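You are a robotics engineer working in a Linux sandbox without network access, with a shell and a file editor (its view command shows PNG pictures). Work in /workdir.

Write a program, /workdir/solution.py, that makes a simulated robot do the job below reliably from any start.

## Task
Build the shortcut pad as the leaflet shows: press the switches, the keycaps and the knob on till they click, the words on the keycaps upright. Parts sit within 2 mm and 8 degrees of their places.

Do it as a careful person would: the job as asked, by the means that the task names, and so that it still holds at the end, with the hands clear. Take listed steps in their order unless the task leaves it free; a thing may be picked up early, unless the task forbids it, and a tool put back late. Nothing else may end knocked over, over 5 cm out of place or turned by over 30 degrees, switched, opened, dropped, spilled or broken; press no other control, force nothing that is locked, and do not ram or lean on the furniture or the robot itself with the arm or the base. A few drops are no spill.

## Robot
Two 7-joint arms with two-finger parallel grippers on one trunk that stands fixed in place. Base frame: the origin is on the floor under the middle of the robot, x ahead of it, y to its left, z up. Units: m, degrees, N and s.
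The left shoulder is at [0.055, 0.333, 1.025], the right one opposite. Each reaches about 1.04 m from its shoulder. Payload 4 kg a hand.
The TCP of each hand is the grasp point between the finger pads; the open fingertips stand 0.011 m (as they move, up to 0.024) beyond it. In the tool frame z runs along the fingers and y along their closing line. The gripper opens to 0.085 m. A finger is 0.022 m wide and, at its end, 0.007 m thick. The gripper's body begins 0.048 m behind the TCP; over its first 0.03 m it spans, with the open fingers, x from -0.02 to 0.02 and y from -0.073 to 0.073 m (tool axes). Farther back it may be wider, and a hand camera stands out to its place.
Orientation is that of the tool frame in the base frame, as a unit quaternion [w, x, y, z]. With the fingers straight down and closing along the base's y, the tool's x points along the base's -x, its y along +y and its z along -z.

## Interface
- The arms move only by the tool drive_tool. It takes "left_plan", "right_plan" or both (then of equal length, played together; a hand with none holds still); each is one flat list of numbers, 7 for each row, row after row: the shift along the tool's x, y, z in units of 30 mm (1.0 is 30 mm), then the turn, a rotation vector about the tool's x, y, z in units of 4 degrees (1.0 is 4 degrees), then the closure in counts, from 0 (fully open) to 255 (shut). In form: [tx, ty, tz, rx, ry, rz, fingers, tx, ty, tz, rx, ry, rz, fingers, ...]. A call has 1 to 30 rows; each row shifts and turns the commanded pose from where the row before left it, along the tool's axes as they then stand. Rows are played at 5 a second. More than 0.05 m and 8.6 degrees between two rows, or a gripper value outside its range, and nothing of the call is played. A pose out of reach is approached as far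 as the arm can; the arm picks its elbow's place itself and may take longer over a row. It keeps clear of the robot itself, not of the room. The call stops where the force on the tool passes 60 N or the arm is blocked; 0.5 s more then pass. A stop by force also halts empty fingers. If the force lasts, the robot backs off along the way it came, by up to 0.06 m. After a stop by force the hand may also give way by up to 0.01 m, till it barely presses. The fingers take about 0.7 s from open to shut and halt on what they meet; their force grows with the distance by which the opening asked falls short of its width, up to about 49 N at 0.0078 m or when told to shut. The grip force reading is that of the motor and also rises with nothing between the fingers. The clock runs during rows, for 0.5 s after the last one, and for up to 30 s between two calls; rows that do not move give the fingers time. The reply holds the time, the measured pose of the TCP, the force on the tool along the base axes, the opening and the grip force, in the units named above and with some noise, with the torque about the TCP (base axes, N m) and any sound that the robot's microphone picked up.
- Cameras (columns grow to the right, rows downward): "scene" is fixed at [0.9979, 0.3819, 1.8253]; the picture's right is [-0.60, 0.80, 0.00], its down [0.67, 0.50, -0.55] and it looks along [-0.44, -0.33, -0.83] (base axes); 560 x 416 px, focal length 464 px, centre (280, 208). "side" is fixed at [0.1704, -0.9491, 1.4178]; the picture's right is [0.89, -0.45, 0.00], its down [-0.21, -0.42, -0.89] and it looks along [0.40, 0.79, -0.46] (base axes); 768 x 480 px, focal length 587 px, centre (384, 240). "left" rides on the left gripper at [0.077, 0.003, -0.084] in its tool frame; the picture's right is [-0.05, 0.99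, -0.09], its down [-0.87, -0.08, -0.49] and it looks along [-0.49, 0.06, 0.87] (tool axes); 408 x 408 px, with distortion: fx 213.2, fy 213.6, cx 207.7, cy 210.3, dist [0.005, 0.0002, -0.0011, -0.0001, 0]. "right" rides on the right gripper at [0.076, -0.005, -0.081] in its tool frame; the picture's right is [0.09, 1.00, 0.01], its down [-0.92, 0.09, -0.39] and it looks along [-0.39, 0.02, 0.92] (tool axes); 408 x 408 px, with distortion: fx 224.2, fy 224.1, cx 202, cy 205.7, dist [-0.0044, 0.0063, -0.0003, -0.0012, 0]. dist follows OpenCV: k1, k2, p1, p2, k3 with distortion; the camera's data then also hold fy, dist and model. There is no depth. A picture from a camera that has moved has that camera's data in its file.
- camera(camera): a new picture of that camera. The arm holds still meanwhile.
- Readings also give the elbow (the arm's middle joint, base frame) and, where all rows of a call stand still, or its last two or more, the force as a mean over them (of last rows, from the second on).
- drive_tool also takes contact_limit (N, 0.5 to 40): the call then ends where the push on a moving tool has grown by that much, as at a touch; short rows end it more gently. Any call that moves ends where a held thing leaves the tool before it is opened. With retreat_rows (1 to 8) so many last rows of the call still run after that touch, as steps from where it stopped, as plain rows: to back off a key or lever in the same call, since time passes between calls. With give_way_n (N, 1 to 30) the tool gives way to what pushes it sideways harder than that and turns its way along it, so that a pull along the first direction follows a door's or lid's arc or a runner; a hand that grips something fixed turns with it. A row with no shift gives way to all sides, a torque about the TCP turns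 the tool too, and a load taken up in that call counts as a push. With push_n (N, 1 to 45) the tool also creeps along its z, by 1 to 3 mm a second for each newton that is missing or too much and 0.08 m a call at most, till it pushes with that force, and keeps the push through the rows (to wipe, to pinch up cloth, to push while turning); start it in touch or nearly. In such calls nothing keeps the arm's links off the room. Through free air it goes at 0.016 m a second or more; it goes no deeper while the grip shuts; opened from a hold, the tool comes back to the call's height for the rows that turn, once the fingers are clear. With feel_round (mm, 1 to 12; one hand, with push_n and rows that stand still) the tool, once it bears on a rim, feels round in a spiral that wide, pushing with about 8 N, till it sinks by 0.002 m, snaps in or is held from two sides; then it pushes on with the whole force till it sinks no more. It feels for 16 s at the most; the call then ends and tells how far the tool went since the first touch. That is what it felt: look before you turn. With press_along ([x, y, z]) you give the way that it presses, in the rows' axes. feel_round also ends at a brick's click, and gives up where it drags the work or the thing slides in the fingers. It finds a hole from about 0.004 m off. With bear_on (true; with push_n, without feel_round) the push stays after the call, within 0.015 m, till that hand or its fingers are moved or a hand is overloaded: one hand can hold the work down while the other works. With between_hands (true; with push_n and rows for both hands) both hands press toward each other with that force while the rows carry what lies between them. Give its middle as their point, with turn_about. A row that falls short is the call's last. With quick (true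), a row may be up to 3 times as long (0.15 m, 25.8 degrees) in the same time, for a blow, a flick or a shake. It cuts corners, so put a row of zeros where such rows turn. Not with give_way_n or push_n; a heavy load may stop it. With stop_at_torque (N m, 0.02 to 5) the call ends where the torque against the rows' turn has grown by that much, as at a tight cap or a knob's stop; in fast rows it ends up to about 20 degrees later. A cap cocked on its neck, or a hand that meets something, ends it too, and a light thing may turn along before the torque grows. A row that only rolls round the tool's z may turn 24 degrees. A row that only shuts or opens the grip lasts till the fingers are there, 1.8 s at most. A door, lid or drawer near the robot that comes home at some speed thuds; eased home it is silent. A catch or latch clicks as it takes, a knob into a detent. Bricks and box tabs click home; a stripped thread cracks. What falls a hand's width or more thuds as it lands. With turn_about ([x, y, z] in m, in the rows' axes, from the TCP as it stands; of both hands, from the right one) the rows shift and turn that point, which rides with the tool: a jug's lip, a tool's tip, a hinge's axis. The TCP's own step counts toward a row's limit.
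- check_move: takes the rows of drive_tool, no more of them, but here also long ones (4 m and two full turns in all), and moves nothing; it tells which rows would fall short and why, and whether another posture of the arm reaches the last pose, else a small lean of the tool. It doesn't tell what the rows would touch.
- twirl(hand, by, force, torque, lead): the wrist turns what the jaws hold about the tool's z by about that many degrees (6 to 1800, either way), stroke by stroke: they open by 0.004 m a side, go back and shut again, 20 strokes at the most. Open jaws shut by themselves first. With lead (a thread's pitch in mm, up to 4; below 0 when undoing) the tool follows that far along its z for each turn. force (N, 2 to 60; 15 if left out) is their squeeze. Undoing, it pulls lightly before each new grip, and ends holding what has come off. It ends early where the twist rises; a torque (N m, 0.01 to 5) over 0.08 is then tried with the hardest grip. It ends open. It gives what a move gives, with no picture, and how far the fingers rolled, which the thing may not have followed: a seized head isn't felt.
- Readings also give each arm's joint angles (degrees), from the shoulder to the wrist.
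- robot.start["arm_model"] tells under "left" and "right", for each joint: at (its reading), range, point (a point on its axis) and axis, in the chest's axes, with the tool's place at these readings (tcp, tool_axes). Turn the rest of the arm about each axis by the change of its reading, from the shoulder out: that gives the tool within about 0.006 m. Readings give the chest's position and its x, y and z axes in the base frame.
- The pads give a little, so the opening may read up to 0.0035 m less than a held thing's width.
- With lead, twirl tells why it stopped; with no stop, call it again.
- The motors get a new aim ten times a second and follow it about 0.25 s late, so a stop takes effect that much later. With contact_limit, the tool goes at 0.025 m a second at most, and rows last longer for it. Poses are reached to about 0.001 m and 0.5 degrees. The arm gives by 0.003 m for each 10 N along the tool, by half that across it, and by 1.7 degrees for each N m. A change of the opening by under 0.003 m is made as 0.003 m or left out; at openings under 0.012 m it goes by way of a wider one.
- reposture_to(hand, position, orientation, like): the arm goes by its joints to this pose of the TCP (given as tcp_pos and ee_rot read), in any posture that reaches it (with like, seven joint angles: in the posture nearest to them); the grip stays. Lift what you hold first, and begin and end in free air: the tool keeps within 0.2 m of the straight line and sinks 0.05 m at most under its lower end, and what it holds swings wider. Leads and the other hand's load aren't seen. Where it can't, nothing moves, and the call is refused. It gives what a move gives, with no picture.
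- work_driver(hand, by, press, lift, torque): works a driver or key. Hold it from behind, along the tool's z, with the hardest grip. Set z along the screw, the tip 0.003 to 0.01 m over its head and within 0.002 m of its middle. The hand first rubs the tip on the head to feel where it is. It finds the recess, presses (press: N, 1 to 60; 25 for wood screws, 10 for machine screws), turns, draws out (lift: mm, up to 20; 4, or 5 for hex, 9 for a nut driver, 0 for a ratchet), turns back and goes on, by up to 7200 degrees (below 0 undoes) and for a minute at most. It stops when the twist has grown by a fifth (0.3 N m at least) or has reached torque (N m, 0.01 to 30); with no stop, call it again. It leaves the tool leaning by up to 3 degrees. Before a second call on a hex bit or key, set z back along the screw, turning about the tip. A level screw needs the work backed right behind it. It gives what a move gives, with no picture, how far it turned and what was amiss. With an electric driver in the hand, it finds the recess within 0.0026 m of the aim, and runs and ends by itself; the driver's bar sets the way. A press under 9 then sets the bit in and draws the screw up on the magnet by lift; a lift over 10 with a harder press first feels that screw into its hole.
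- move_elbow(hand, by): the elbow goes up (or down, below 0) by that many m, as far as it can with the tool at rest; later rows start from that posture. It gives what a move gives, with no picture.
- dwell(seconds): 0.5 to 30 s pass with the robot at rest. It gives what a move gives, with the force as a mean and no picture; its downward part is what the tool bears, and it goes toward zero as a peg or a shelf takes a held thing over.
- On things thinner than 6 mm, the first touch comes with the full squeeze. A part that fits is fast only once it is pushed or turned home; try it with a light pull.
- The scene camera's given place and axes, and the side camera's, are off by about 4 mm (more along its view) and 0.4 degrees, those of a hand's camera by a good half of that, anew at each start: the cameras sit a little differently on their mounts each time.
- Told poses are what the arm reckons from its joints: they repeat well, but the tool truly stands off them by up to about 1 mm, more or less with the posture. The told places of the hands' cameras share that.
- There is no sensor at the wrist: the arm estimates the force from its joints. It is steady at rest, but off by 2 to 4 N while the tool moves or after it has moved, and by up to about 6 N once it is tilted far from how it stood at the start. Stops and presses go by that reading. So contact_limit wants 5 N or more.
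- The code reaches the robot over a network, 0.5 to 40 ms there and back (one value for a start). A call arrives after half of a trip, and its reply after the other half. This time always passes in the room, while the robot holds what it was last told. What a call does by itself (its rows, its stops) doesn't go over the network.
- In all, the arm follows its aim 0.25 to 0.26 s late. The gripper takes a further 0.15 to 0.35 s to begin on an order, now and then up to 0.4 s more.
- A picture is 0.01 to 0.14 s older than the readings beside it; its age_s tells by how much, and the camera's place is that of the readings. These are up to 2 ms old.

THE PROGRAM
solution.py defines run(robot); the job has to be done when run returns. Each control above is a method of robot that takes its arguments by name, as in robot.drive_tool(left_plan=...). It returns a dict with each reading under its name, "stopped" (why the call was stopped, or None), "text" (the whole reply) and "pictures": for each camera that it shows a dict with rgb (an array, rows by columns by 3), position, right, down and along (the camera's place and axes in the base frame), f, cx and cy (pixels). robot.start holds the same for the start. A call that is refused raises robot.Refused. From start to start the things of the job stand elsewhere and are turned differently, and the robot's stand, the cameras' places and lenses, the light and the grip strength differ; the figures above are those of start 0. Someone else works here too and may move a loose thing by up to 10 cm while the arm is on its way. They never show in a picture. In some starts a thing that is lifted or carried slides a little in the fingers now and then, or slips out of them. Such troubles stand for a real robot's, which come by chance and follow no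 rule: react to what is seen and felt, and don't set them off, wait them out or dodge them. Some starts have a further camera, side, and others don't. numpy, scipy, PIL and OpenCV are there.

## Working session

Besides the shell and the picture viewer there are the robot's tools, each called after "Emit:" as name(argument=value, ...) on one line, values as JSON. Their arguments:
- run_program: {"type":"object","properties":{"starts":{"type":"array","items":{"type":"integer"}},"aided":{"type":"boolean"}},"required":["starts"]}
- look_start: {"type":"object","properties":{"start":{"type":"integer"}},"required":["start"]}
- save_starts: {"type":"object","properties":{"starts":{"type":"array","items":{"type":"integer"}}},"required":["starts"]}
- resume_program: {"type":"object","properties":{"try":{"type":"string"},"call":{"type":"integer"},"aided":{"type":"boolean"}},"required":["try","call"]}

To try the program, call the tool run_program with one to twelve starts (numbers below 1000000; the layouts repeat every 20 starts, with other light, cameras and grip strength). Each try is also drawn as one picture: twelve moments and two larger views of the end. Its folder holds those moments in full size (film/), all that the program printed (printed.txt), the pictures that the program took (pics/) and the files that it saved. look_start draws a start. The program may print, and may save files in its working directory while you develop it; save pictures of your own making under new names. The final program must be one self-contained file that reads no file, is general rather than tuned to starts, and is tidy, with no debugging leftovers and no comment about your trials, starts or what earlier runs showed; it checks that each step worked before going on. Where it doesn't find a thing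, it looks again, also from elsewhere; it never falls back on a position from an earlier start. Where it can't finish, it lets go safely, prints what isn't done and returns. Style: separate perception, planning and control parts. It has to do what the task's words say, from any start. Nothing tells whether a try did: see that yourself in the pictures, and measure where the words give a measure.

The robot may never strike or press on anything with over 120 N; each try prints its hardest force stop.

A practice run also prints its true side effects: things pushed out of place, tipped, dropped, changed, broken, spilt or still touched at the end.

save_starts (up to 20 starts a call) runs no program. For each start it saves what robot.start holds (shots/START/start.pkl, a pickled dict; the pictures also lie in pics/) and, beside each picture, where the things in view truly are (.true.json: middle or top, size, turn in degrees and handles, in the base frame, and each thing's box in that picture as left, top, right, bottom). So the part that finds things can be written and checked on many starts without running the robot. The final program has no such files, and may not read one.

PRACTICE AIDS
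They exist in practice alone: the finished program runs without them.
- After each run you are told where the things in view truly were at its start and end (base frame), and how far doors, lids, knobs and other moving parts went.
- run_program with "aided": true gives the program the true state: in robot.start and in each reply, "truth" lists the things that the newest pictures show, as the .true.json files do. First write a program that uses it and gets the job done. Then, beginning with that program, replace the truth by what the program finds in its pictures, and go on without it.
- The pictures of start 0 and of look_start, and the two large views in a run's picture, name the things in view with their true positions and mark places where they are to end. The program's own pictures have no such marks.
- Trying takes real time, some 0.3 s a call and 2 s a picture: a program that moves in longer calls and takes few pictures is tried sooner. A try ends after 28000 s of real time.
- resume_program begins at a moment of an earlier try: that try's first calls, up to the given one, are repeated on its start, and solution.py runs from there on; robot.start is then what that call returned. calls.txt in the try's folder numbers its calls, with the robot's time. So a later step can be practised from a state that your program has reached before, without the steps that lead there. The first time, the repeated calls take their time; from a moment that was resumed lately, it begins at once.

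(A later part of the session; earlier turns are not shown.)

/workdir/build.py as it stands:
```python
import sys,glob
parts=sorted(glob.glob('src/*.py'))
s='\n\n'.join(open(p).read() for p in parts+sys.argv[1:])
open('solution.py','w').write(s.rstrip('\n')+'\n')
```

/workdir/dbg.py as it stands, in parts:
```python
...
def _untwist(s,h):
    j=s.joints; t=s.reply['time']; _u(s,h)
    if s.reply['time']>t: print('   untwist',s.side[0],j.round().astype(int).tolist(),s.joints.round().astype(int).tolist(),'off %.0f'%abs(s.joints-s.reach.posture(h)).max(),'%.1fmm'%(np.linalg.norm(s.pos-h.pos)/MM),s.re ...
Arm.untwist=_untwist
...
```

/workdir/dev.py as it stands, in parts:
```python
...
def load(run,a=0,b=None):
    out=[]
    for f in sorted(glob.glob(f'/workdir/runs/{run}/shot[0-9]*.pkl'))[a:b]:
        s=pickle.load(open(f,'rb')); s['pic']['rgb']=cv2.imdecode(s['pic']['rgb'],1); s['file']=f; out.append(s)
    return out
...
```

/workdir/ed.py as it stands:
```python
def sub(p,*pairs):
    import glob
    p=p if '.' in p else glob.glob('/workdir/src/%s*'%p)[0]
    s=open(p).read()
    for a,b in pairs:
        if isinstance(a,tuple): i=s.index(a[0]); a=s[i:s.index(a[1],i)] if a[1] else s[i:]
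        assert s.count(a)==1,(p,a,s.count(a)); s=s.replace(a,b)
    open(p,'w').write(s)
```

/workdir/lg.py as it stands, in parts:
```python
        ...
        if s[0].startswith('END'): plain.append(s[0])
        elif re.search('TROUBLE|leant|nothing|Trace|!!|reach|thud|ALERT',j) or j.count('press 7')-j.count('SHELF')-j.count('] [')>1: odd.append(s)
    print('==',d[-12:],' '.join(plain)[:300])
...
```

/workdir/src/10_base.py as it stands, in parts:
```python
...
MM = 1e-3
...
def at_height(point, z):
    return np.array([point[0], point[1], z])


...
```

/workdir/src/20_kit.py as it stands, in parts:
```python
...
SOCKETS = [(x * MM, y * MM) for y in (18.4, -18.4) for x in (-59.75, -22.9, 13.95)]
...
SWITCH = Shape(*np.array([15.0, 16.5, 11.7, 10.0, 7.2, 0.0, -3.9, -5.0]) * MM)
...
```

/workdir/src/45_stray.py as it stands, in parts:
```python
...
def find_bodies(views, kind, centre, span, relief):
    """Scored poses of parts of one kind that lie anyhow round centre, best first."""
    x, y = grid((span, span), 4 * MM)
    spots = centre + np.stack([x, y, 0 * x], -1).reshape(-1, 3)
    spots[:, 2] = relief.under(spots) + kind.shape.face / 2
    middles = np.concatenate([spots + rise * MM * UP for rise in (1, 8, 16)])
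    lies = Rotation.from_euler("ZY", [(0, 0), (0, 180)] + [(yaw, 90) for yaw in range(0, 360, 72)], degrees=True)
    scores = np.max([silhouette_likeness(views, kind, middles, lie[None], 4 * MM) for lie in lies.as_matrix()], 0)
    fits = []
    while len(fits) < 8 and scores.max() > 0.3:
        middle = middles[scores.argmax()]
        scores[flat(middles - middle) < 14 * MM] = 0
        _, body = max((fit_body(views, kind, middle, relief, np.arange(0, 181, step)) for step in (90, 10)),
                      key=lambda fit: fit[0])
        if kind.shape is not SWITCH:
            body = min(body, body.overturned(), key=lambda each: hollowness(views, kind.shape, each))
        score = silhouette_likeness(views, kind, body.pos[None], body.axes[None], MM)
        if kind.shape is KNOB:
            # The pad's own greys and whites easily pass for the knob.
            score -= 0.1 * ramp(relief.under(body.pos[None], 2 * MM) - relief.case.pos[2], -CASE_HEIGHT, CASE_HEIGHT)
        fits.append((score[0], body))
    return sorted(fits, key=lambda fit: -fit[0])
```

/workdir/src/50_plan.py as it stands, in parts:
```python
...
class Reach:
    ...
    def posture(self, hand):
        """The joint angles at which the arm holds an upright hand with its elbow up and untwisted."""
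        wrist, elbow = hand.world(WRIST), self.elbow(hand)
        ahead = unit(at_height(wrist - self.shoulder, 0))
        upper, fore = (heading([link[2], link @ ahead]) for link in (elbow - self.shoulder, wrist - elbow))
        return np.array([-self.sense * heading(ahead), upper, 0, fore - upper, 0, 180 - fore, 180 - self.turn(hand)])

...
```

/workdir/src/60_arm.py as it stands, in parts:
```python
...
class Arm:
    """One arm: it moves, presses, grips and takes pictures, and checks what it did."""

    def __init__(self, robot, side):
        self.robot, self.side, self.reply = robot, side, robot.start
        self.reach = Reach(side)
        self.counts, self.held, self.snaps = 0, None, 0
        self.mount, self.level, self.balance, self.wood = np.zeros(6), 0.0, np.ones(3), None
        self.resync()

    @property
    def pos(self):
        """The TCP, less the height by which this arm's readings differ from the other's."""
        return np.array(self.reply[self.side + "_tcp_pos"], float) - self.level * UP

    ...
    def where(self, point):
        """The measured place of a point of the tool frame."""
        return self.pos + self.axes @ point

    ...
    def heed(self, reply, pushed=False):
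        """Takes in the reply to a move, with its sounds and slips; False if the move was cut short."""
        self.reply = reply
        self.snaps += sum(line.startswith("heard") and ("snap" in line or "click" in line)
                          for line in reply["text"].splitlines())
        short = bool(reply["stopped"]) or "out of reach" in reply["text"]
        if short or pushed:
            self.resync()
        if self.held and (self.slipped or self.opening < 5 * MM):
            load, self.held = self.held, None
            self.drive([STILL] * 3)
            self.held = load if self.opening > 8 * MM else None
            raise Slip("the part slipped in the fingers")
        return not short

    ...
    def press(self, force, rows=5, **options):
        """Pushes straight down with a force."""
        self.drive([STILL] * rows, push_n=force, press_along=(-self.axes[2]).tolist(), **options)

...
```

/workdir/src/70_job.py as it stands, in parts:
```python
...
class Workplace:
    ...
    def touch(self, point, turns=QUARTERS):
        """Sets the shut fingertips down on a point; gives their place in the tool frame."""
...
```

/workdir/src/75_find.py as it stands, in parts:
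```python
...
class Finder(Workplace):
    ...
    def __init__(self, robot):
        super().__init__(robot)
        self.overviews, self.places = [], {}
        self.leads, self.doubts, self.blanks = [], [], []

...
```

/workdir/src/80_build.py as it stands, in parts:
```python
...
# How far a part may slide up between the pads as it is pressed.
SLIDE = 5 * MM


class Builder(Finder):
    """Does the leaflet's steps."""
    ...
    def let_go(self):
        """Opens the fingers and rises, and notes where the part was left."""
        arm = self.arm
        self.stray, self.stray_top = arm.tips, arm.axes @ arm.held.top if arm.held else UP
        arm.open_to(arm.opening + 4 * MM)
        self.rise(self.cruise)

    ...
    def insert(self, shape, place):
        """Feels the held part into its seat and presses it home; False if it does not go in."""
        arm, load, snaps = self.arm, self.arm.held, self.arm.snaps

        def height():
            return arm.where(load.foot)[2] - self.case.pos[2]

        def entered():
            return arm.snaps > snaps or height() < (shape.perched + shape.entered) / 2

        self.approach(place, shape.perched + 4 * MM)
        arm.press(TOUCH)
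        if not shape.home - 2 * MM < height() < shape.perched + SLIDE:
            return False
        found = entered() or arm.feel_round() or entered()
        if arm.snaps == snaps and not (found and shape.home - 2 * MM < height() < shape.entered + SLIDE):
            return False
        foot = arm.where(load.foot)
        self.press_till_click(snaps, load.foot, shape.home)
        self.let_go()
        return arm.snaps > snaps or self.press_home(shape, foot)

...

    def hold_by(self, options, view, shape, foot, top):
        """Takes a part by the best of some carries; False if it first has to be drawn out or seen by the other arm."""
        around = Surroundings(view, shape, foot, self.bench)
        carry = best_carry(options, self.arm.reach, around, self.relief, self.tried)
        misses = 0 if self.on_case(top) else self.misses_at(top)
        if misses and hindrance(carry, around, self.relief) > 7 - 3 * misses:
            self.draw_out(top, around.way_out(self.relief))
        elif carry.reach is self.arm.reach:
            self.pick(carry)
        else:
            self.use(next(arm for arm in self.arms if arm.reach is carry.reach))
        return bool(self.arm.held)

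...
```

```bash
cd /workdir && cat > /tmp/e7.py <<'EOF'
import sys; sys.path.insert(0,'/workdir')
from ed import sub
sub('60',
(('        self.snaps += sum(','        short = bool'),'''        heard = " ".join(line for line in reply["text"].splitlines() if line.startswith("heard"))
        self.snaps += heard.count("snap") + heard.count("click") - heard.count("pop")
'''),
('"""One arm: it moves, presses, grips and takes pictures, and checks what it did."""','''"""One arm: it moves, presses, grips and takes pictures, and checks what it did.

    Its snaps count the parts that it has heard click home, less those that it has heard pop loose."""'''))
sub('80',
(('        if arm.snaps == snaps and not (found','    def hold_by'),'''        if arm.snaps <= snaps and not (found and shape.home - 2 * MM < height() < shape.entered + SLIDE):
            return False
        foot = arm.where(load.foot)
        if arm.snaps <= snaps:
            arm.press(PRESSES[0])
        self.let_go()
        return arm.snaps > snaps or self.press_home(shape, foot, snaps + 1 - arm.snaps)

    def press_home(self, shape, pos, clicks=1):
        """Presses a part that has entered its seat with the fingertips; False if it does not get home."""
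        arm, due, base = self.arm, self.arm.snaps + clicks, self.case.pos[2] + shape.height
        tips = self.touch(at_height(pos, base + shape.entered))

        def height():
            return arm.where(tips)[2] - base

        for force in PRESSES:
            if arm.snaps < due and shape.home - 2 * MM < height() < (shape.perched + shape.entered) / 2:
                arm.press(force)
        return arm.snaps >= due or -1.5 * MM < height() - shape.home < 0.4 * MM

'''),
("SLIDE = 5 * MM\n","SLIDE = 5 * MM\n# Ever harder pushes in N. Only the first is made in the grip, which could lever a part loose.\nPRESSES = (20, 32, 45)\n"))
sub('75',
("self.overviews, self.places = [], {}","self.overviews, self.places = [], {}"),)
sub('80',("""        if kind.shape is not SWITCH:
            self.drops, self.doubts = [], []
""","""        if kind.shape is not SWITCH:
            self.drops, self.doubts = [], []
        if self.steps_done == len(SOCKETS):
            self.overviews = []
"""))
EOF
python3 /tmp/e7.py; python3 - <<'EOF'
import re,glob,collections,numpy as np
R=collections.defaultdict(list)
for f in glob.glob('/workdir/runs/02[4-9]*/printed.txt'):
    L=open(f).read().split('\n')
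    for i,l in enumerate(L):
        if l.startswith('STEP'): kind='cap' if 'keycap' in l else l.split()[1]
        m=re.search(r'plan \w pitch (-?\d+)',l)
        if m: pitch=abs(int(m[1]))
        m=re.match(r'\s+press 7  (\[.*?\])',l)
        if m and 'press 20' in L[i+1] and 'held' in L[i-1]: R[kind,pitch>8].append(eval(m[1])[2])
for k in sorted(R): print(k,len(R[k]),np.percentile(R[k],[0,5,50,95,100]).round(1))
EOF
```

```text
('cap', False) 172 [ 8.3  8.7  9.2  9.7 10.4]
('cap', True) 23 [ 8.5  8.6  9.3 10.  10.2]
('knob', False) 28 [3.2 3.3 4.1 6.1 7.2]
('switch', False) 69 [-4.7 -4.6 -4.1 -2.4 -2. ]
('switch', True) 14 [-4.2 -4.1 -3.9 -3.6 -3.6]
```

```bash
cd /workdir && python3 - <<'EOF'
import sys; sys.path.insert(0,'/workdir')
from ed import sub
sub('dbg.py',("if s.reply['time']>t: print","if s.reply['stopped'] or abs(s.joints-s.reach.posture(h)).max()>20: print"))
sub('lg.py',("|thud|","|thud|pop|blocked|limit|"),("j.count('] [')>1","j.count('] [')>2"))
EOF
python3 build.py dbg.py
```

```text
(no output)
```

Emit:
run_program(starts=[23,12111,8107,30], aided=true)

```text
start 23: the program ran to its end; ended at 769 s after 545 calls; force stops 0; side effects: none; picture: runs/030_start23/film.png
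truly, at the start (base frame, m): shortcut pad case middle [0.63, -0.137, 0.875], turned -92.0 degrees; key switch middle [0.648, -0.351, 0.872], turned -150.0 degrees; key switch middle [0.639, -0.387, 0.872], turned 34.0 degrees; key switch middle [0.589, -0.43, 0.872], turned -5.0 degrees; key switch middle [0.613, -0.321, 0.872], turned 80.0 degrees; key switch middle [0.589, -0.366, 0.872], turned 48.0 degrees; key switch middle [0.543, -0.398, 0.872], turned -145.0 degrees; blue keycap middle [0.726, 0.174, 0.869], turned -29.0 degrees; green keycap middle [0.661, 0.126, 0.869], turned 46.0 degrees; yellow keycap middle [0.674, 0.081, 0.869], turned 32.0 degrees; white keycap middle [0.714, 0.122, 0.869], turned -67.0 degrees; red keycap middle [0.671, 0.183, 0.869], turned 5.0 degrees; purple keycap middle [0.724, 0.089, 0.869], turned 107.0 degrees; volume knob middle [0.671, 0.015, 0.872], turned -144.0 degrees; switch tray middle [0.612, -0.369, 0.875], turned -123.0 degrees
truly, at the end (base frame, m): shortcut pad case middle [0.649, -0.143, 0.875], turned -94.0 degrees; key switch middle [0.667, -0.159, 0.882], turned -94.0 degrees; key switch middle [0.632, -0.119, 0.882], turned -4.0 degrees; key switch middle [0.63, -0.156, 0.882], turned -94.0 degrees; key switch middle [0.634, -0.082, 0.882], turned 86.0 degrees; key switch middle [0.671, -0.085, 0.882], turned 86.0 degrees; key switch middle [0.669, -0.122, 0.882], turned -94.0 degrees; blue keycap middle [0.671, -0.085, 0.892], turned -92.0 degrees; green keycap middle [0.669, -0.122, 0.892], turned -93.0 degrees; yellow keycap middle [0.667, -0.159, 0.892], turned -95.0 degrees; white keycap middle [0.634, -0.082, 0.892], turned -93.0 degrees; red keycap middle [0.632, -0.119, 0.892], turned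 -93.0 degrees; purple keycap middle [0.63, -0.156, 0.892], turned -93.0 degrees; volume knob middle [0.645, -0.203, 0.89], turned -176.0 degrees; switch tray middle [0.612, -0.369, 0.875], turned -123.0 degrees; shortcut pad leaflet middle [0.552, -0.712, 0.983], turned -98.0 degrees

start 12111: the program ran to its end; ended at 1051 s after 716 calls; force stops 0; side effects: none; picture: runs/030_start12111/film.png
truly, at the start (base frame, m): shortcut pad case middle [0.667, -0.127, 0.881], turned -112.0 degrees; key switch middle [0.619, -0.3, 0.878], turned 119.0 degrees; key switch middle [0.629, -0.337, 0.878], turned -145.0 degrees; key switch middle [0.606, -0.375, 0.878], turned -115.0 degrees; key switch middle [0.581, -0.291, 0.878], turned 74.0 degrees; key switch middle [0.571, -0.34, 0.878], turned -4.0 degrees; key switch middle [0.57, -0.371, 0.878], turned -103.0 degrees; blue keycap middle [0.632, 0.158, 0.874], turned 116.0 degrees; green keycap middle [0.629, 0.237, 0.874], turned 144.0 degrees; yellow keycap middle [0.579, 0.246, 0.874], turned -167.0 degrees; white keycap middle [0.664, 0.119, 0.874], turned 149.0 degrees; red keycap middle [0.598, 0.097, 0.874], turned -41.0 degrees; purple keycap middle [0.58, 0.17, 0.874], turned -97.0 degrees; volume knob middle [0.641, 0.082, 0.877], turned 72.0 degrees; keycap tray middle [0.626, 0.139, 0.879], turned -78.0 degrees; sleeved wire on its holder middle [0.819, -0.001, 0.875], turned -42.0 degrees
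truly, at the end (base frame, m): shortcut pad case middle [0.667, -0.123, 0.881], turned -113.0 degrees; key switch middle [0.693, -0.109, 0.888], turned 157.0 degrees; key switch middle [0.674, -0.06, 0.888], turned -114.0 degrees; key switch middle [0.679, -0.143, 0.888], turned 67.0 degrees; key switch middle [0.659, -0.094, 0.888], turned 67.0 degrees; key switch middle [0.708, -0.075, 0.888], turned -113.0 degrees; key switch middle [0.645, -0.128, 0.888], turned 157.0 degrees; blue keycap middle [0.708, -0.075, 0.898], turned -113.0 degrees; green keycap middle [0.693, -0.109, 0.898], turned -118.0 degrees; yellow keycap middle [0.679, -0.143, 0.898], turned -113.0 degrees; white keycap middle [0.674, -0.06, 0.898], turned -114.0 degrees; red keycap middle [0.659, -0.094, 0.898], turned -112.0 degrees; purple keycap middle [0.645, -0.128, 0.898], turned -114.0 degrees; volume knob middle [0.644, -0.178, 0.896], turned 20.0 degrees; shortcut pad leaflet middle [0.554, -0.646, 0.992], turned -94.0 degrees; switch tray middle [0.6, -0.333, 0.881], turned -107.0 degrees

start 8107: the program ran to its end; ended at 650 s after 440 calls; force stops 0; side effects: none; picture: runs/030_start8107/film.png
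truly, at the start (base frame, m): shortcut pad case middle [0.566, 0.09, 0.882], turned -60.0 degrees; key switch middle [0.612, -0.079, 0.879], turned 117.0 degrees; key switch middle [0.62, -0.122, 0.879], turned -86.0 degrees; key switch middle [0.62, -0.163, 0.879], turned -27.0 degrees; key switch middle [0.566, -0.074, 0.879], turned -145.0 degrees; key switch middle [0.573, -0.105, 0.879], turned 99.0 degrees; key switch middle [0.563, -0.156, 0.879], turned -12.0 degrees; blue keycap middle [0.475, 0.407, 0.876], turned 40.0 degrees; green keycap middle [0.461, 0.319, 0.876], turned 138.0 degrees; yellow keycap middle [0.471, 0.361, 0.876], turned 159.0 degrees; white keycap middle [0.495, 0.333, 0.876], turned 124.0 degrees; red keycap middle [0.4, 0.392, 0.876], turned -62.0 degrees; purple keycap middle [0.418, 0.332, 0.876], turned -17.0 degrees; volume knob middle [0.503, 0.286, 0.879], turned -117.0 degrees; keycap tray middle [0.471, 0.335, 0.882], turned -60.0 degrees; switch tray middle [0.597, -0.117, 0.882], turned -74.0 degrees
truly, at the end (base frame, m): shortcut pad case middle [0.566, 0.09, 0.882], turned -60.0 degrees; key switch middle [0.589, 0.087, 0.889], turned 119.0 degrees; key switch middle [0.571, 0.119, 0.889], turned -61.0 degrees; key switch middle [0.539, 0.101, 0.889], turned 29.0 degrees; key switch middle [0.553, 0.151, 0.889], turned -61.0 degrees; key switch middle [0.521, 0.133, 0.889], turned 120.0 degrees; key switch middle [0.557, 0.069, 0.889], turned 29.0 degrees; blue keycap middle [0.553, 0.151, 0.9], turned -60.0 degrees; green keycap middle [0.571, 0.119, 0.9], turned -60.0 degrees; yellow keycap middle [0.589, 0.087, 0.9], turned -60.0 degrees; white keycap middle [0.521, 0.133, 0.9], turned -60.0 degrees; red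 keycap middle [0.539, 0.101, 0.9], turned -61.0 degrees; purple keycap middle [0.557, 0.069, 0.9], turned -60.0 degrees; volume knob middle [0.596, 0.038, 0.897], turned -177.0 degrees; keycap tray middle [0.471, 0.335, 0.882], turned -60.0 degrees; shortcut pad leaflet middle [0.685, -0.431, 1.002], turned -73.0 degrees
truly, parts that move: hot air gun trigger slides from 0 (shut) to 9 (open) mm: -0 at the start, -0 to -0 on the way, -0 at the end

start 30: the program ran to its end; ended at 640 s after 451 calls; force stops 0; side effects: none; picture: runs/030_start30/film.png
truly, at the start (base frame, m): shortcut pad case middle [0.546, -0.067, 0.869], turned -74.0 degrees; key switch middle [0.62, -0.22, 0.865], turned -40.0 degrees; key switch middle [0.601, -0.269, 0.865], turned -136.0 degrees; key switch middle [0.596, -0.322, 0.865], turned 4.0 degrees; key switch middle [0.545, -0.215, 0.865], turned -98.0 degrees; key switch middle [0.54, -0.273, 0.865], turned -83.0 degrees; key switch middle [0.553, -0.315, 0.865], turned 61.0 degrees; blue keycap middle [0.57, 0.197, 0.862], turned -27.0 degrees; green keycap middle [0.527, 0.245, 0.862], turned -83.0 degrees; yellow keycap middle [0.57, 0.253, 0.862], turned 65.0 degrees; white keycap middle [0.596, 0.171, 0.862], turned 152.0 degrees; red keycap middle [0.517, 0.193, 0.862], turned -112.0 degrees; purple keycap middle [0.552, 0.145, 0.862], turned -36.0 degrees; volume knob middle [0.556, 0.092, 0.865], turned -97.0 degrees; keycap tray middle [0.567, 0.175, 0.867], turned -86.0 degrees; switch tray middle [0.587, -0.281, 0.867], turned -89.0 degrees
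truly, at the end (base frame, m): shortcut pad case middle [0.546, -0.067, 0.869], turned -74.0 degrees; key switch middle [0.547, -0.005, 0.876], turned -74.0 degrees; key switch middle [0.511, -0.015, 0.876], turned -164.0 degrees; key switch middle [0.521, -0.05, 0.876], turned 16.0 degrees; key switch middle [0.557, -0.04, 0.876], turned -163.0 degrees; key switch middle [0.567, -0.076, 0.876], turned -74.0 degrees; key switch middle [0.532, -0.086, 0.876], turned 106.0 degrees; blue keycap middle [0.547, -0.005, 0.886], turned -74.0 degrees; green keycap middle [0.557, -0.04, 0.886], turned -74.0 degrees; yellow keycap middle [0.567, -0.076, 0.886], turned -74.0 degrees; white keycap middle [0.511, -0.015, 0.886], turned -74.0 degrees; red keycap middle [0.521, -0.05, 0.886], turned -74.0 degrees; purple keycap middle [0.532, -0.086, 0.886], turned -74.0 degrees; volume knob middle [0.562, -0.125, 0.883], turned -112.0 degrees; shortcut pad leaflet middle [0.616, -0.626, 0.992], turned -88.0 degrees
```

```bash
cd /workdir; cat > pl.sh <<'EOF'
# press log per step: pl.sh run from to chars
awk "/STEP $2/,/$3/" runs/$1/printed.txt | grep -v 'held\|fit_case\|survey\|^[a-z ]*: ' | sed 's/stopped in row.*hand): //; s/ turn [0-9]*//; s/ floor.*//; s/, /,/g; s/press//; s/heard: //; s/the left went.*\|the right went.*//;s/plan//; s/ keycap//; s/pitch //' | tr -s ' ' | tr '\n' ';' | sed 's/STEP/\n/g' | cut -c1-${4:-400}
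EOF
sh pl.sh 030_start12111 blue END 900; sh pl.sh 030_start23 blue END 260; sh pl.sh 030_start8107 red END 200; sh pl.sh 030_start30 red END 200
```

```text
 blue #30 t247; 7 [100.6,-7.3,5.1]; L 16 seat; 7 [0.2,0.6,9.8]; 20 [0.4,1.3,9.6]; 7 [0.3,11.4,23.8]; 20 [0.4,12.0,23.4]; 32 [0.9,15.4,22.7]; 45 [1.8,19.8,24.3] the arm was blocked; EXAM #51 0.98 [-60,18,16] 0 0.98 [-60,18,17] 0; 7 [-0.1,10.4,23.9]; 20 [-0.0,11.0,23.7]; 32 [0.5,13.3,22.8]; 45 [1.4,17.6,24.2] the arm was blocked; R 12 SHELF; EXAM #58 0.94 [-61,18,15] 15 0.94 [-61,18,15] 14; R 12 SHELF end -3; 7 [116.1,14.7,2.7]; EXAM #64 0.95 [57,32,6] 0 0.89 [149,-48,-5] 59; R 8 seat; 7 [0.2,0.0,9.0]; 20 [-0.3,0.1,8.8]; 7 [-0.3,10.9,21.5]; 20 [-0.4,11.1,21.0]; 32 [-0.7,11.4,19.6] snap;
 green #68 t479; L 16 seat; L 16 seat; 7 [-0.1,0.4,10.0]; 20 [0.0,0.3,10.0]; 7 [-0.0,10.6,23.9]; 20 [0.2,11.0,23.6]; 32 [0.6,13.5,22.9]; 45 [1.4,16.5,24.4] the arm was blocked; EXAM #77 0.94 [-24,18,15] 12 0.93 [-23,18,16] 0; 7 [-0.9,10.4,23.8]; 20 [-0.6,11.2,23.6]; 32 [-0.0,13.7,22.6]; 45 [0.7,16.2,24.2] the arm was blocked; R 12 SHELF end -1; EXAM #84 0.92 [-23,19,16] 0 0.91 [-23,18,16] 0; ALERT misfit #84 [0.1 4.6]; 7 [-1.2,-0.4,19.7]; 20 [-1.4,-0.3,19.4]; 32 [-1.6,-0.4,19.1]; 45 [-1.8,-0.6,18.0] snap; ALERT misfit #85 [1. 5.2];
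 yellow #86 t616; L 23 seat; L 23 seat; 7 [-0.4,-0.0,10.0]; 20 [-0.2,-0.0,9.9]; 7 [-0.1,10.5,23.9]; 20 [0.2,11.0,23.6]; 32 [0.6,12.6,23.0]; 45 [1.5,15.9,24.5] the arm was blocked; EXAM #95 1.00 [13,19,15] 12; 7 [-0.5,11.0,23.8]; 20 [-0.3,11.2,23.6]; 32 [0.3,14.1,22.8]; 45 [0.9,17.8,24.3] the arm was blocked; R 12 SHELF end -0; EXAM #102 1.00 [14,18,15] 10 0.65 [-52,54,-5] 73; 7 [-0.3,-1.0,19.8]; 20 [-0.6,-0.7,19.5]; 32 [-0.9,-0.8,19.1]; 45 [-1.1,-0.6,18.0] snap;
 white #104 t754; L 16 seat; L 16 seat; 7 [0.2,0.4,9.6]; 20 [0.4,0.5,9.5]; 7 [-0.0,11.3,22.5]; 20 [0.2,12.3,22.3]; 32 [0.4,14.0,21.4]; 45 [0.5,15.9,23.0] the arm was blocked; EXAM #113 0.93 [-60,-19,15] 13; 7 [0.1,10.5,22.4]; 20 [0.3,10.7,22.0]; 32 [0.6,13.7,21.2] snap;
 red #115 t848; L 16 seat; 7 [-0.5,0.3,9.6]; 20 [-0.4,0.6,9.5]; 7 [-0.1,11.5,22.4]; 20 [0.1,11.9,22.1]; 32 [0.9,14.0,21.3]; 45 [1.4,17.5,22.8] the arm was blocked; EXAM #122 0.99 [-23,-19,15] 16 0.99 [-23,-19,15] 17; R 0 SHELF end 1; EXAM #129 0.99 [-23,-18,15] 14 0.99 [-23,-18,15] 13; 7 [-1.6,-2.0,19.7]; 20 [-2.0,-1.9,19.3]; 32 [-2.1,-1.9,19.1]; 45 [-2.4,-1.6,18.0] snap;
 purple #131 t949; R 16 seat; 7 [-0.1,-0.4,9.5]; 20 [-0.1,-0.4,9.4]; 7 [-0.6,-0.4,19.8]; 20 [-0.7,-0.4,19.5]; 32 [-1.0,-0.3,19.2]; 45 [-1.1,-0.0,18.2] snap;
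 knob #134 t996; R 8 seat; 7 [-0.5,-0.1,8.3]; 10 F3 [-4.0,-3.1,3.8] ; 20 [-4.2,-2.8,2.6] snap;All the parts are ed on.;END pics 137 real 1497 ;

 blue #30 t216; 7 [98.7,-6.5,4.2]; L 8 seat; 7 [0.4,0.5,8.5]; 20 [0.5,1.1,8.4]; 7 [0.9,10.5,23.2]; 20 [1.1,11.3,22.6]; 32 [2.7,13.5,22.4]; 45 [3.4,15.7,22.4] snap the arm was blocked;
 green #47 t317; R 16 seat; R 16 seat; 7 [0.5,0.5,8.9]; 20 [0.5,0.6,8.8]; 7 [0.3,0.5,19.6]; 20 [-0.0,1.0,19.3]; 32 [-0.1,1.9,18.4] snap;
 yellow #52 t388; R 16 seat; 7 [0.0,0.5,8.9]; 20 [-0.1,0.6,8.8]; 7 [-0.3,0.4,19.8]; 20 [-1.0,1.9,19.4]; 32 [-1.1,3.0,19.2]; 45 [-1.0,2.6,18.2] snap;
 white #55 t438; L 8 seat; L 8 seat; 7 [0.2,0.2,8.6]; 20 [1.0,1.4,8.6]; 7 [0.4,10.6,21.4]; 20 [0.8,11.5,21.0]; 32 [0.9,11.5,20.7]; 45 [2.3,13.8,20.2] snap; TROUBLE #58 t509 the left hand did not get to [ 0.631 -0.08 0.938]; EXAM #64 0.88 [-60,-18,14] 13 0.73 [
 red #79 t596; L 16 seat; L 16 seat; 7 [0.1,0.2,8.4]; 20 [1.0,1.3,8.5]; 7 [0.0,10.6,24.2]; 20 [0.9,11.9,22.5]; 32 [1.6,13.1,22.5]; 45 [2.6,14.6,22.1] snap the arm was blocked;
 purple #84 t655; R 16 seat; R -16 seat; 7 [-0.5,0.3,9.0]; 20 [-0.8,0.3,8.9]; 7 [-0.9,0.0,19.6]; 20 [-1.3,0.9,19.7]; 32 [-1.3,0.7,18.4] snap;
 knob #89 t721; R 8 seat; 7 [-0.4,0.5,3.4]; 20 [-0.9,2.4,1.9]; 7 [-0.4,0.9,20.1]; 20 [-0.6,0.9,19.9]; 32 [-0.9,1.5,19.2] snap;All the parts are ed on.;END pics 92 real 971 ;

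 red #57 t494; L 0 seat; 7 [-0.3,0.1,9.3]; 20 [-0.2,0.3,9.2]; 7 [0.1,0.3,19.7]; 20 [0.1,0.4,19.4]; 32 [-0.2,0.4,18.3] snap;
 purple #60 t543; L -8 seat; 7 [-0.0,0.0,8.9]; 20 [0.5,0.1,8.8]; 7 [0.4,0.4,19.6]; 20 [0.6,0.5,19.2]; 32 [0.3,0.3,18.2] snap;
 knob #63 t592; L 0 seat; 7 [-0.7,-0.2,6.3]; 20 [-0.1,-0.1,2.6]; 7 [-0.4,0.0,20.2]; 20 [-0.3,-0.0,20.0]; 32 [-0.3,0.0,19.9]; 45 [-0.6,-0.5,18.9] snap;All the parts are ed on.;END pics 66 real 808 ;

 red #56 t488; L 0 seat; 7 [0.2,0.2,9.4]; 20 [0.4,0.5,9.3]; 7 [0.6,0.5,19.5]; 20 [0.7,0.7,19.3]; 32 [0.6,0.7,18.8]; 45 [0.3,0.9,18.0] snap;
 purple #59 t538; L 0 seat; 7 [0.6,0.3,9.3]; 20 [0.7,0.3,9.2]; 7 [1.1,0.5,19.8]; 20 [1.2,0.6,19.5]; 32 [1.2,0.9,18.9]; 45 [0.8,0.6,18.1] snap;
 knob #62 t587; L 8 seat; 7 [0.1,0.3,3.8]; 20 [1.0,0.2,0.0]; 7 [0.7,0.3,19.9]; 20 [0.7,0.5,19.8]; 32 [0.6,0.2,18.9] snap;All the parts are ed on.;END pics 65 real 804 ;
```

```bash
cd /workdir && wc -l src/* && cat src/80_build.py
```

```text
  128 src/10_base.py
   77 src/20_kit.py
  137 src/30_view.py
  135 src/35_case.py
  196 src/40_parts.py
  106 src/45_stray.py
  305 src/50_plan.py
  149 src/60_arm.py
  206 src/70_job.py
  152 src/75_find.py
  236 src/80_build.py
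 1827 total
# ------------------------------------------------------------------------------- control: assembly

# How far a part may slide up between the pads as it is pressed.
SLIDE = 5 * MM
# Ever harder pushes in N. Only the first is made in the grip, which could lever a part loose.
PRESSES = (20, 32, 45)


class Builder(Finder):
    """Does the leaflet's steps."""

    def __init__(self, robot):
        super().__init__(robot)
        self.stray, self.stray_top, self.drops, self.tried = None, UP, [], []

    def pick(self, carry):
        """Grips a part, and checks the grip's width and height."""
        arm, grasp = self.arm, carry.grasp
        corner = low_corner(carry.opening, grasp.pitch)
        self.tried.append(grasp)
        self.rise(self.cruise)
        arm.open_to(carry.opening)
        self.travel(grasp.at(self.cruise))
        if arm.follow([grasp.shifted(0.5 * MM * UP)], contact_limit=TOUCH):
            arm.settle(corner, grasp.world(corner), (1.2, 1.2, min(1.2, carry.leeway / MM / 2)))
        if arm.where(corner)[2] > grasp.world(corner)[2] + carry.leeway:
            self.stray, self.stray_top = arm.tips, UP
            raise Trouble("the fingers met something on their way down")
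        arm.open_to(0.0)
        if arm.opening < 2 * MM:
            self.blanks.append(arm.tips)
        if not carry.widths[0] < arm.opening < carry.widths[1]:
            self.let_go()
            raise Trouble("the fingers got no good grip")
        arm.held = replace(carry, foot=(grasp.world(carry.foot) - arm.pos) @ arm.axes * [1, 0, 1])
        self.leads = []

    def draw_out(self, top, way):
        """Slides a part out of a tight place under the shut fingertips."""
        arm = self.arm
        self.touch(top + 4 * MM * way)
        arm.follow([arm.aim.shifted(15 * MM * way - MM * UP)], contact_limit=2 * TOUCH)
        self.stray, self.tried = arm.tips, []

    def let_go(self):
        """Opens the fingers and rises, and notes where the part was left."""
        arm = self.arm
        self.stray, self.stray_top = arm.tips, arm.axes @ arm.held.top if arm.held else UP
        arm.open_to(arm.opening + 4 * MM)
        self.rise(self.cruise)

    def put_back(self):
        """Sets the held part down where it was taken."""
        arm = self.arm
        self.travel(arm.held.grasp.at(self.cruise))
        arm.follow([arm.held.grasp.shifted(3 * MM * UP)], contact_limit=TOUCH)
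        arm.press(TOUCH)
        self.let_go()

    def lower(self, place, height):
        """Brings the held part's foot down to a height over a place on the plate; False if it meets something."""
        arm, load, goal = self.arm, self.arm.held, self.case.world([*place, height])
        hand = arm.reach.unwound(Hand(goal, self.case.yaw + load.turn, load.pitch).bringing(load.foot, goal))
        if arm.reach.spare(hand) < 4 * MM or arm.reach.intrusion(hand) > 4 * MM:
            raise Trouble("the case has gone out of reach")
        self.travel(hand.at(max(self.cruise, hand.pos[2])))
        arm.follow([hand], contact_limit=TOUCH)
        return arm.pos[2] < hand.pos[2] + 2 * MM

    def approach(self, place, height):
        """Has the held part hover exactly over its seat, following the case if that has moved."""
        arm, load = self.arm, self.arm.held
        if not (self.lower(place, height) and case_stands(arm.look(), self.last_fit())):
            self.measure_case(load.turn, [load.pitch])
            if not self.lower(place, height):
                raise Trouble("something is in the way on the plate")
        arm.settle(load.foot, self.case.world([*place, 0]), (0.3, 0.3, np.inf))

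    def shelve(self):
        """Sets the held part down on the shelf."""
        self.lower(SHELF, 7 * MM)
        self.arm.press(TOUCH)
        self.let_go()

    def insert(self, shape, place):
        """Feels the held part into its seat and presses it home; False if it does not go in."""
        arm, load, snaps = self.arm, self.arm.held, self.arm.snaps

        def height():
            return arm.where(load.foot)[2] - self.case.pos[2]

        def entered():
            return arm.snaps > snaps or height() < (shape.perched + shape.entered) / 2

        self.approach(place, shape.perched + 4 * MM)
        arm.press(TOUCH)
        if not shape.home - 2 * MM < height() < shape.perched + SLIDE:
            return False
        found = entered() or arm.feel_round() or entered()
        if arm.snaps <= snaps and not (found and shape.home - 2 * MM < height() < shape.entered + SLIDE):
            return False
        foot = arm.where(load.foot)
        if arm.snaps <= snaps:
            arm.press(PRESSES[0])
        self.let_go()
        return arm.snaps > snaps or self.press_home(shape, foot, snaps + 1 - arm.snaps)

    def press_home(self, shape, pos, clicks=1):
        """Presses a part that has entered its seat with the fingertips; False if it does not get home."""
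        arm, due, base = self.arm, self.arm.snaps + clicks, self.case.pos[2] + shape.height
        tips = self.touch(at_height(pos, base + shape.entered))

        def height():
            return arm.where(tips)[2] - base

        for force in PRESSES:
            if arm.snaps < due and shape.home - 2 * MM < height() < (shape.perched + shape.entered) / 2:
                arm.press(force)
        return arm.snaps >= due or -1.5 * MM < height() - shape.home < 0.4 * MM

    def hold_by(self, options, view, shape, foot, top):
        """Takes a part by the best of some carries; False if it first has to be drawn out or seen by the other arm."""
        around = Surroundings(view, shape, foot, self.bench)
        carry = best_carry(options, self.arm.reach, around, self.relief, self.tried)
        misses = 0 if self.on_case(top) else self.misses_at(top)
        if misses and hindrance(carry, around, self.relief) > 7 - 3 * misses:
            self.draw_out(top, around.way_out(self.relief))
        elif carry.reach is self.arm.reach:
            self.pick(carry)
        else:
            self.use(next(arm for arm in self.arms if arm.reach is carry.reach))
        return bool(self.arm.held)

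    def misses_at(self, pos):
        """How many grasps this step has already tried there."""
        return sum(flat(grasp.world(fingertip(0.0) * UP) - pos) < 0.02 for grasp in self.tried)

    def rescue(self, kind, place, body, view):
        """Presses a stray part home if it has fallen into its seat, else takes it to the shelf; True if it is home."""
        shape = kind.shape
        if body.tilt < 15 and self.off(body.pos, place) < 3 * MM:
            misfit = self.misfit(view, kind, place)
            if (not misfit or misfit[1] < 20) and self.press_home(shape, body.pos):
                return True
        if shape is not SWITCH and body.axes[:2, 2] @ self.stray_top[:2] < -0.7:
            body = body.overturned()
        heights = body.world(body_points(shape))[:, 2]
        foot = Pose(at_height(body.pos, heights.min()), heading(min(body.axes.T, key=lambda axis: abs(axis[2]))))
        options = righting_carries([arm.reach for arm in self.arms], shape, body, self.relief)
        if self.hold_by(options, view, shape, foot, at_height(body.pos, heights.max())):
            self.shelve()
        return False

    def advance(self, kind, place, sure):
        """Carries a part once, toward its seat or into it; True if it is home."""
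        shape, found = kind.shape, None
        self.use(self.arm)
        if self.arm.held:
            self.put_back()
        if self.stray is not None:
            self.measure_case()
            body, view = self.find_stray(kind, self.stray, sure) or (None, None)
            self.stray = body and body.pos
            if body and self.stands_free(shape, body) and (self.on_case(body.pos) or not self.misses_at(body.pos)):
                found = self.inspect(kind, body.pos)
            if body and not found:
                return self.rescue(kind, place, body, view)
        foot, view = found or self.find_part(kind, thorough=not self.drops)
        options = upright_carries([arm.reach for arm in self.arms], kind, foot, self.case, place)
        if self.hold_by(options, view, shape, foot, foot.pos + shape.height * UP):
            if self.arm.held.to_seat:
                return self.insert(shape, place)
            self.shelve()
        return False

    def confirm(self, kind, place):
        """Measures the case anew, and checks by sight or else by touch that a part sits in its seat."""
        for turn in (-90, 90):
            misfit = self.misfit(self.measure_case(turn), kind, place)
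            if misfit and misfit[0] < 2 * MM and misfit[1] < 8:
                return True
        if misfit and misfit[1] >= 8:
            print(f"Not done: the {kind.name} sits turned by {misfit[1]:.0f} degrees.")
        self.stray = self.case.world([*place, 0])
        return self.press_home(kind.shape, self.stray)

    def fit(self, kind, place):
        """Does one step; if the part is not to be found, looks again at the doubts and where parts were dropped."""
        sure = SURE
        if kind.shape is not SWITCH:
            self.drops, self.doubts = [], []
        if self.steps_done == len(SOCKETS):
            self.overviews = []
        for _ in range(24):
            try:
                if self.advance(kind, place, sure) and self.confirm(kind, place):
                    self.steps_done += 1
                    self.stray, self.leads, self.tried, self.blanks = None, [], [], []
                    return
            except Missing:
                self.stray, self.stray_top = self.clear_doubts(kind), UP
                if self.stray is None:
                    if not self.drops:
                        raise
                    self.stray, sure = self.drops.pop(), LIKELY
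            except Trouble as trouble:
                print(f"{kind.name}: {trouble}")
                if isinstance(trouble, Slip):
                    self.stray, self.stray_top, self.tried = self.arm.tips, UP, self.tried[:-1]
                    self.drops.append(self.stray)
                elif isinstance(trouble, Stuck):
                    self.free_arm()
        raise Trouble(f"the {kind.name} could not be fitted")

    def withdraw(self):
        """Leaves the hand empty and clear of the bench."""
        if self.arm:
            if self.arm.held:
                self.put_back()
            self.park(self.arm)


def run(robot):
    """Builds the pad; whatever stops it, the hand sets its part down and withdraws."""
    builder = Builder(robot)
    try:
        builder.discover_case()
        for kind, place in STEPS:
            builder.fit(kind, place)
        print("All the parts are pressed on.")
    except Exception as trouble:
        print(f"Stopped: {trouble}. Not fitted: {', '.join(kind.name for kind, _ in STEPS[builder.steps_done:])}.")
    try:
        builder.withdraw()
    except (Trouble, robot.Refused) as trouble:
        print(f"The hand could not be withdrawn: {trouble}.")
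```

```bash
cd /workdir && cat src/70_job.py
```

```text
# ----------------------------------------------------------------- control: moving about the bench

# A rough height at which the case is first sought, and the force of a light touch in N.
BENCH_BELOW_CHEST = 0.16
TOUCH = 7


class Workplace:
    """The bench with the case on it, worked at by one arm at a time while the other waits aside."""

    def __init__(self, robot):
        self.robot = robot
        self.arms = [Arm(robot, "right"), Arm(robot, "left")]
        self.arm = None
        self.case, self.middle = None, None
        self.steps_done = 0

    @property
    def bench(self):
        return self.case.pos[2] - CASE_HEIGHT

    @property
    def relief(self):
        return Relief(self.case, self.steps_done)

    @property
    def cruise(self):
        """The TCP's height for level moves; a held part goes just over everything, so it cannot fall far."""
        if self.arm.held:
            return self.relief.summit + 6 * MM + self.arm.held.hang
        return self.case.pos[2] + 0.06

    def on_case(self, pos):
        return bool((abs(self.case.local(pos)[:2]) < CASE_SIZE / 2).all())

    def off(self, pos, place):
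        """How far pos lies from a place on the plate."""
        return flat(self.case.local(pos)[:2] - place)

    def glide(self, hand, **options):
        """A move that keeps within reach and off the wall."""
        self.arm.go(self.arm.reach.nearest(hand), bend=self.arm.reach.nearest, **options)

    def rise(self, z):
        if self.arm.pos[2] < z - 3 * MM:
            self.glide(self.arm.aim.at(z))

    def travel(self, hand):
        """Goes up, across and down to a pose; a steeply pitched hand straightens to turn."""
        self.rise(self.cruise)
        ends = self.arm.aim, hand.at(max(self.cruise, hand.pos[2]))
        for end in ends:
            if abs(end.pitch) > 24 and abs(ends[0].yaw - ends[1].yaw) > 30:
                self.glide(replace(end, pitch=np.copysign(12, end.pitch)).shifted(6 * MM * UP))
        if hand.pos[2] < self.cruise - MM:
            self.glide(ends[1])
        self.glide(hand, rest=2)

    def porch(self, arm):
        """A high pose between the robot and the bench, by which an arm comes and goes."""
        own_side = arm.reach.shoulder[1]
        y = np.clip(self.middle[1], own_side - 0.4, own_side + 0.4)
        return arm.reach.turned(np.array([0.36, y, 1.16]), 180)

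    def park(self, arm):
        """Takes an arm aside."""
        rest = arm.reach.turned(np.array([0.33, 0.42 * arm.reach.sense, 1.2]), 180)
        if arm is self.arm:
            self.rise(self.cruise + 0.04)
            self.glide(self.porch(arm))
            self.arm = None
        else:
            arm.go(arm.reach.turned(np.array([rest.pos[0], arm.pos[1], rest.pos[2]]), 180))
        arm.go(rest)
        arm.untwist(rest)

    def bring(self, arm):
        """Takes an arm to the bench, once the other has left it."""
        if arm is not self.arm:
            if self.arm:
                self.park(self.arm)
            self.arm = arm
            arm.go(self.porch(arm))
            arm.untwist(self.porch(arm))

    def free_arm(self):
        """Takes an arm that is stuck with its upper arm twisted up and out to the porch."""
        if abs(self.arm.joints[2]) > 45:
            self.arm.follow([self.arm.aim.shifted(0.1 * UP)])
            self.arm.untwist(self.porch(self.arm))

    def use(self, arm):
        """Has an arm ready for work, with the case measured by its own camera."""
        changed = arm is not self.arm
        self.bring(arm)
        if arm.wood is None:
            self.calibrate()
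        elif changed:
            self.measure_case()

    def look_at(self, target, above, yaw, pitches=PITCHES):
        """A picture from over target, with the TCP that far above the case's plate."""
        self.travel(self.arm.reach.lookout(target, self.case.pos[2] + above, yaw, pitches))
        return self.arm.look()

    def look_at_case(self, turn, pitches=PITCHES, above=0.065):
        """A close picture of the plate's edges, with the hand turned by turn against the case."""
        ahead = spin(turn)[:, 0]
        target = self.case.world([0.03 * ahead[0], -0.028 * ahead[1], 0])
        return self.look_at(target, above, self.case.yaw + turn, pitches)

    def last_fit(self):
        return CaseFit(self.case, self.arm.mount)

    def discover_case(self):
        """Finds the case from the hands' first pictures, or else from new ones along the bench."""
        plate = self.robot.start["chest position"][2] - BENCH_BELOW_CHEST + CASE_HEIGHT
        ahead = np.array([0.6, 0.0, plate])
        views = [arm.view(self.robot.start["pictures"][arm.side]) for arm in self.arms]
        for arm in self.arms:
            self.park(arm)
            arm.open_to(0.0)
        for y in (None, 0.0, 0.2, -0.2):
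            if y is not None:
                self.case, self.middle = Pose(ahead), ahead + [0, y, 0]
                self.bring(self.arms[y > 0])
                self.arm.go(self.arm.reach.turned(self.porch(self.arm).pos, WRIST_TURNS[0]))
                views = [self.arm.look()]
            guesses = [guess for view in views for guess in guess_case(view, ahead, (0.6, 1.0))]
            for _, guess in sorted(guesses, key=lambda guess: -guess[0])[:2]:
                self.case, self.middle = guess, guess.pos
                self.bring(self.arms[bool(guess.pos[1] > 0.05)])
                view = self.look_at(guess.pos + [0.07, 0, 0], 0.17, 180)
                fit = find_case(view, self.last_fit(), height=30.0, mount=3.0)
                if fit:
                    self.case = fit.pose
                    return
        raise Missing("the case is not to be seen")

    def measure_case(self, turn=-90, pitches=PITCHES, **doubts):
        """Measures the case from close above it, and looks about from higher up if it has moved."""
        for dx, dy in ((0.07, 0), (0.16, 0), (-0.03, 0), (0.08, 0.08), (0.08, -0.08)):
            view = self.look_at_case(turn, pitches)
            fit = fit_case([view], self.last_fit(), **doubts)
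            if fit.support[0] > 0.8:
                self.case = fit.pose
                return view
            fit = find_case(self.look_at(self.case.pos + [dx, dy, 0], 0.17, 180), self.last_fit(), **doubts)
            if fit:
                self.case = fit.pose
            turn, pitches = -90, PITCHES
        raise Trouble("the case is not to be seen")

    def fingers_over(self, point, turns):
        """The easiest hand with its shut fingertips on a point, and the tips' place in the tool frame."""
        options = []
        for turn, pitch in itertools.product(turns, PITCHES):
            tips = low_corner(0.0, pitch) * [pitch != 0, 1, 1]
            hand = Hand(point, self.case.yaw + turn, pitch).bringing(tips, point)
            options.append((self.arm.reach.strain(hand) + abs(pitch) / 8, hand, tips))
        strain, hand, tips = min(options, key=lambda option: option[0])
        if strain == np.inf:
            raise Trouble(f"the {self.arm.side} hand cannot reach the case")
        return self.arm.reach.unwound(hand), tips

    def touch(self, point, turns=QUARTERS):
        """Sets the shut fingertips down on a point; gives their place in the tool frame."""
        hand, tips = self.fingers_over(point, turns)
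        self.rise(self.cruise)
        self.arm.open_to(0.0)
        self.travel(hand.at(self.cruise))
        self.arm.follow([hand.shifted(6 * MM * UP)], contact_limit=TOUCH)
        self.arm.press(TOUCH)
        return tips

    def feel_plate(self):
        """The plate's height, by a touch."""
        for spot in BARE_SPOTS:
            felt = self.arm.where(self.touch(self.case.world([*spot, 0]), (-90, 90)))[2]
            if abs(felt - self.case.pos[2]) < 9 * MM:
                return felt
        raise Trouble("the case's plate was not felt where it was seen")

    def calibrate(self):
        """Finds how the hand's camera sits, from views all round the case and a touch on it."""
        arm = self.arm
        first = all(other.wood is None for other in self.arms)
        if first:
            self.case.yaw = wrap(self.case.yaw + 90, 180) - 90
        views = [self.measure_case(height=10.0 * first, mount=3.0)]
        views += [self.look_at_case(turn, above=above) for turn, above in
                  ((0, 0.06), (90, 0.06), (180, 0.06), (-110, 0.12))]
        felt = self.feel_plate()
        views.append(self.look_at_case(-70))
        level = 0.0 if first else felt - self.case.pos[2]
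        start = CaseFit(Pose(at_height(self.case.pos, felt), self.case.yaw), arm.mount)
        fit = fit_case(views, start, shift=20.0, mount=3.0)
        if min(fit.support[[0, -1]]) < 0.8:
            raise Trouble("the views of the case do not agree")
        self.case = fit.pose
        if first:
            self.case = keys_to_the_left([view.remounted(fit.mount) for view in views], self.case)
        self.case = self.case.moved(z=-level)
        arm.mount, arm.level, arm.balance = fit.mount, level, white_balance(views[-2:], self.case)
        wood = bench_tone(Plan(views[-2], self.case, (0.24, 0.16), 3 * MM))[0]
        arm.wood = wood + np.log(arm.balance[0] / arm.balance[2])
```

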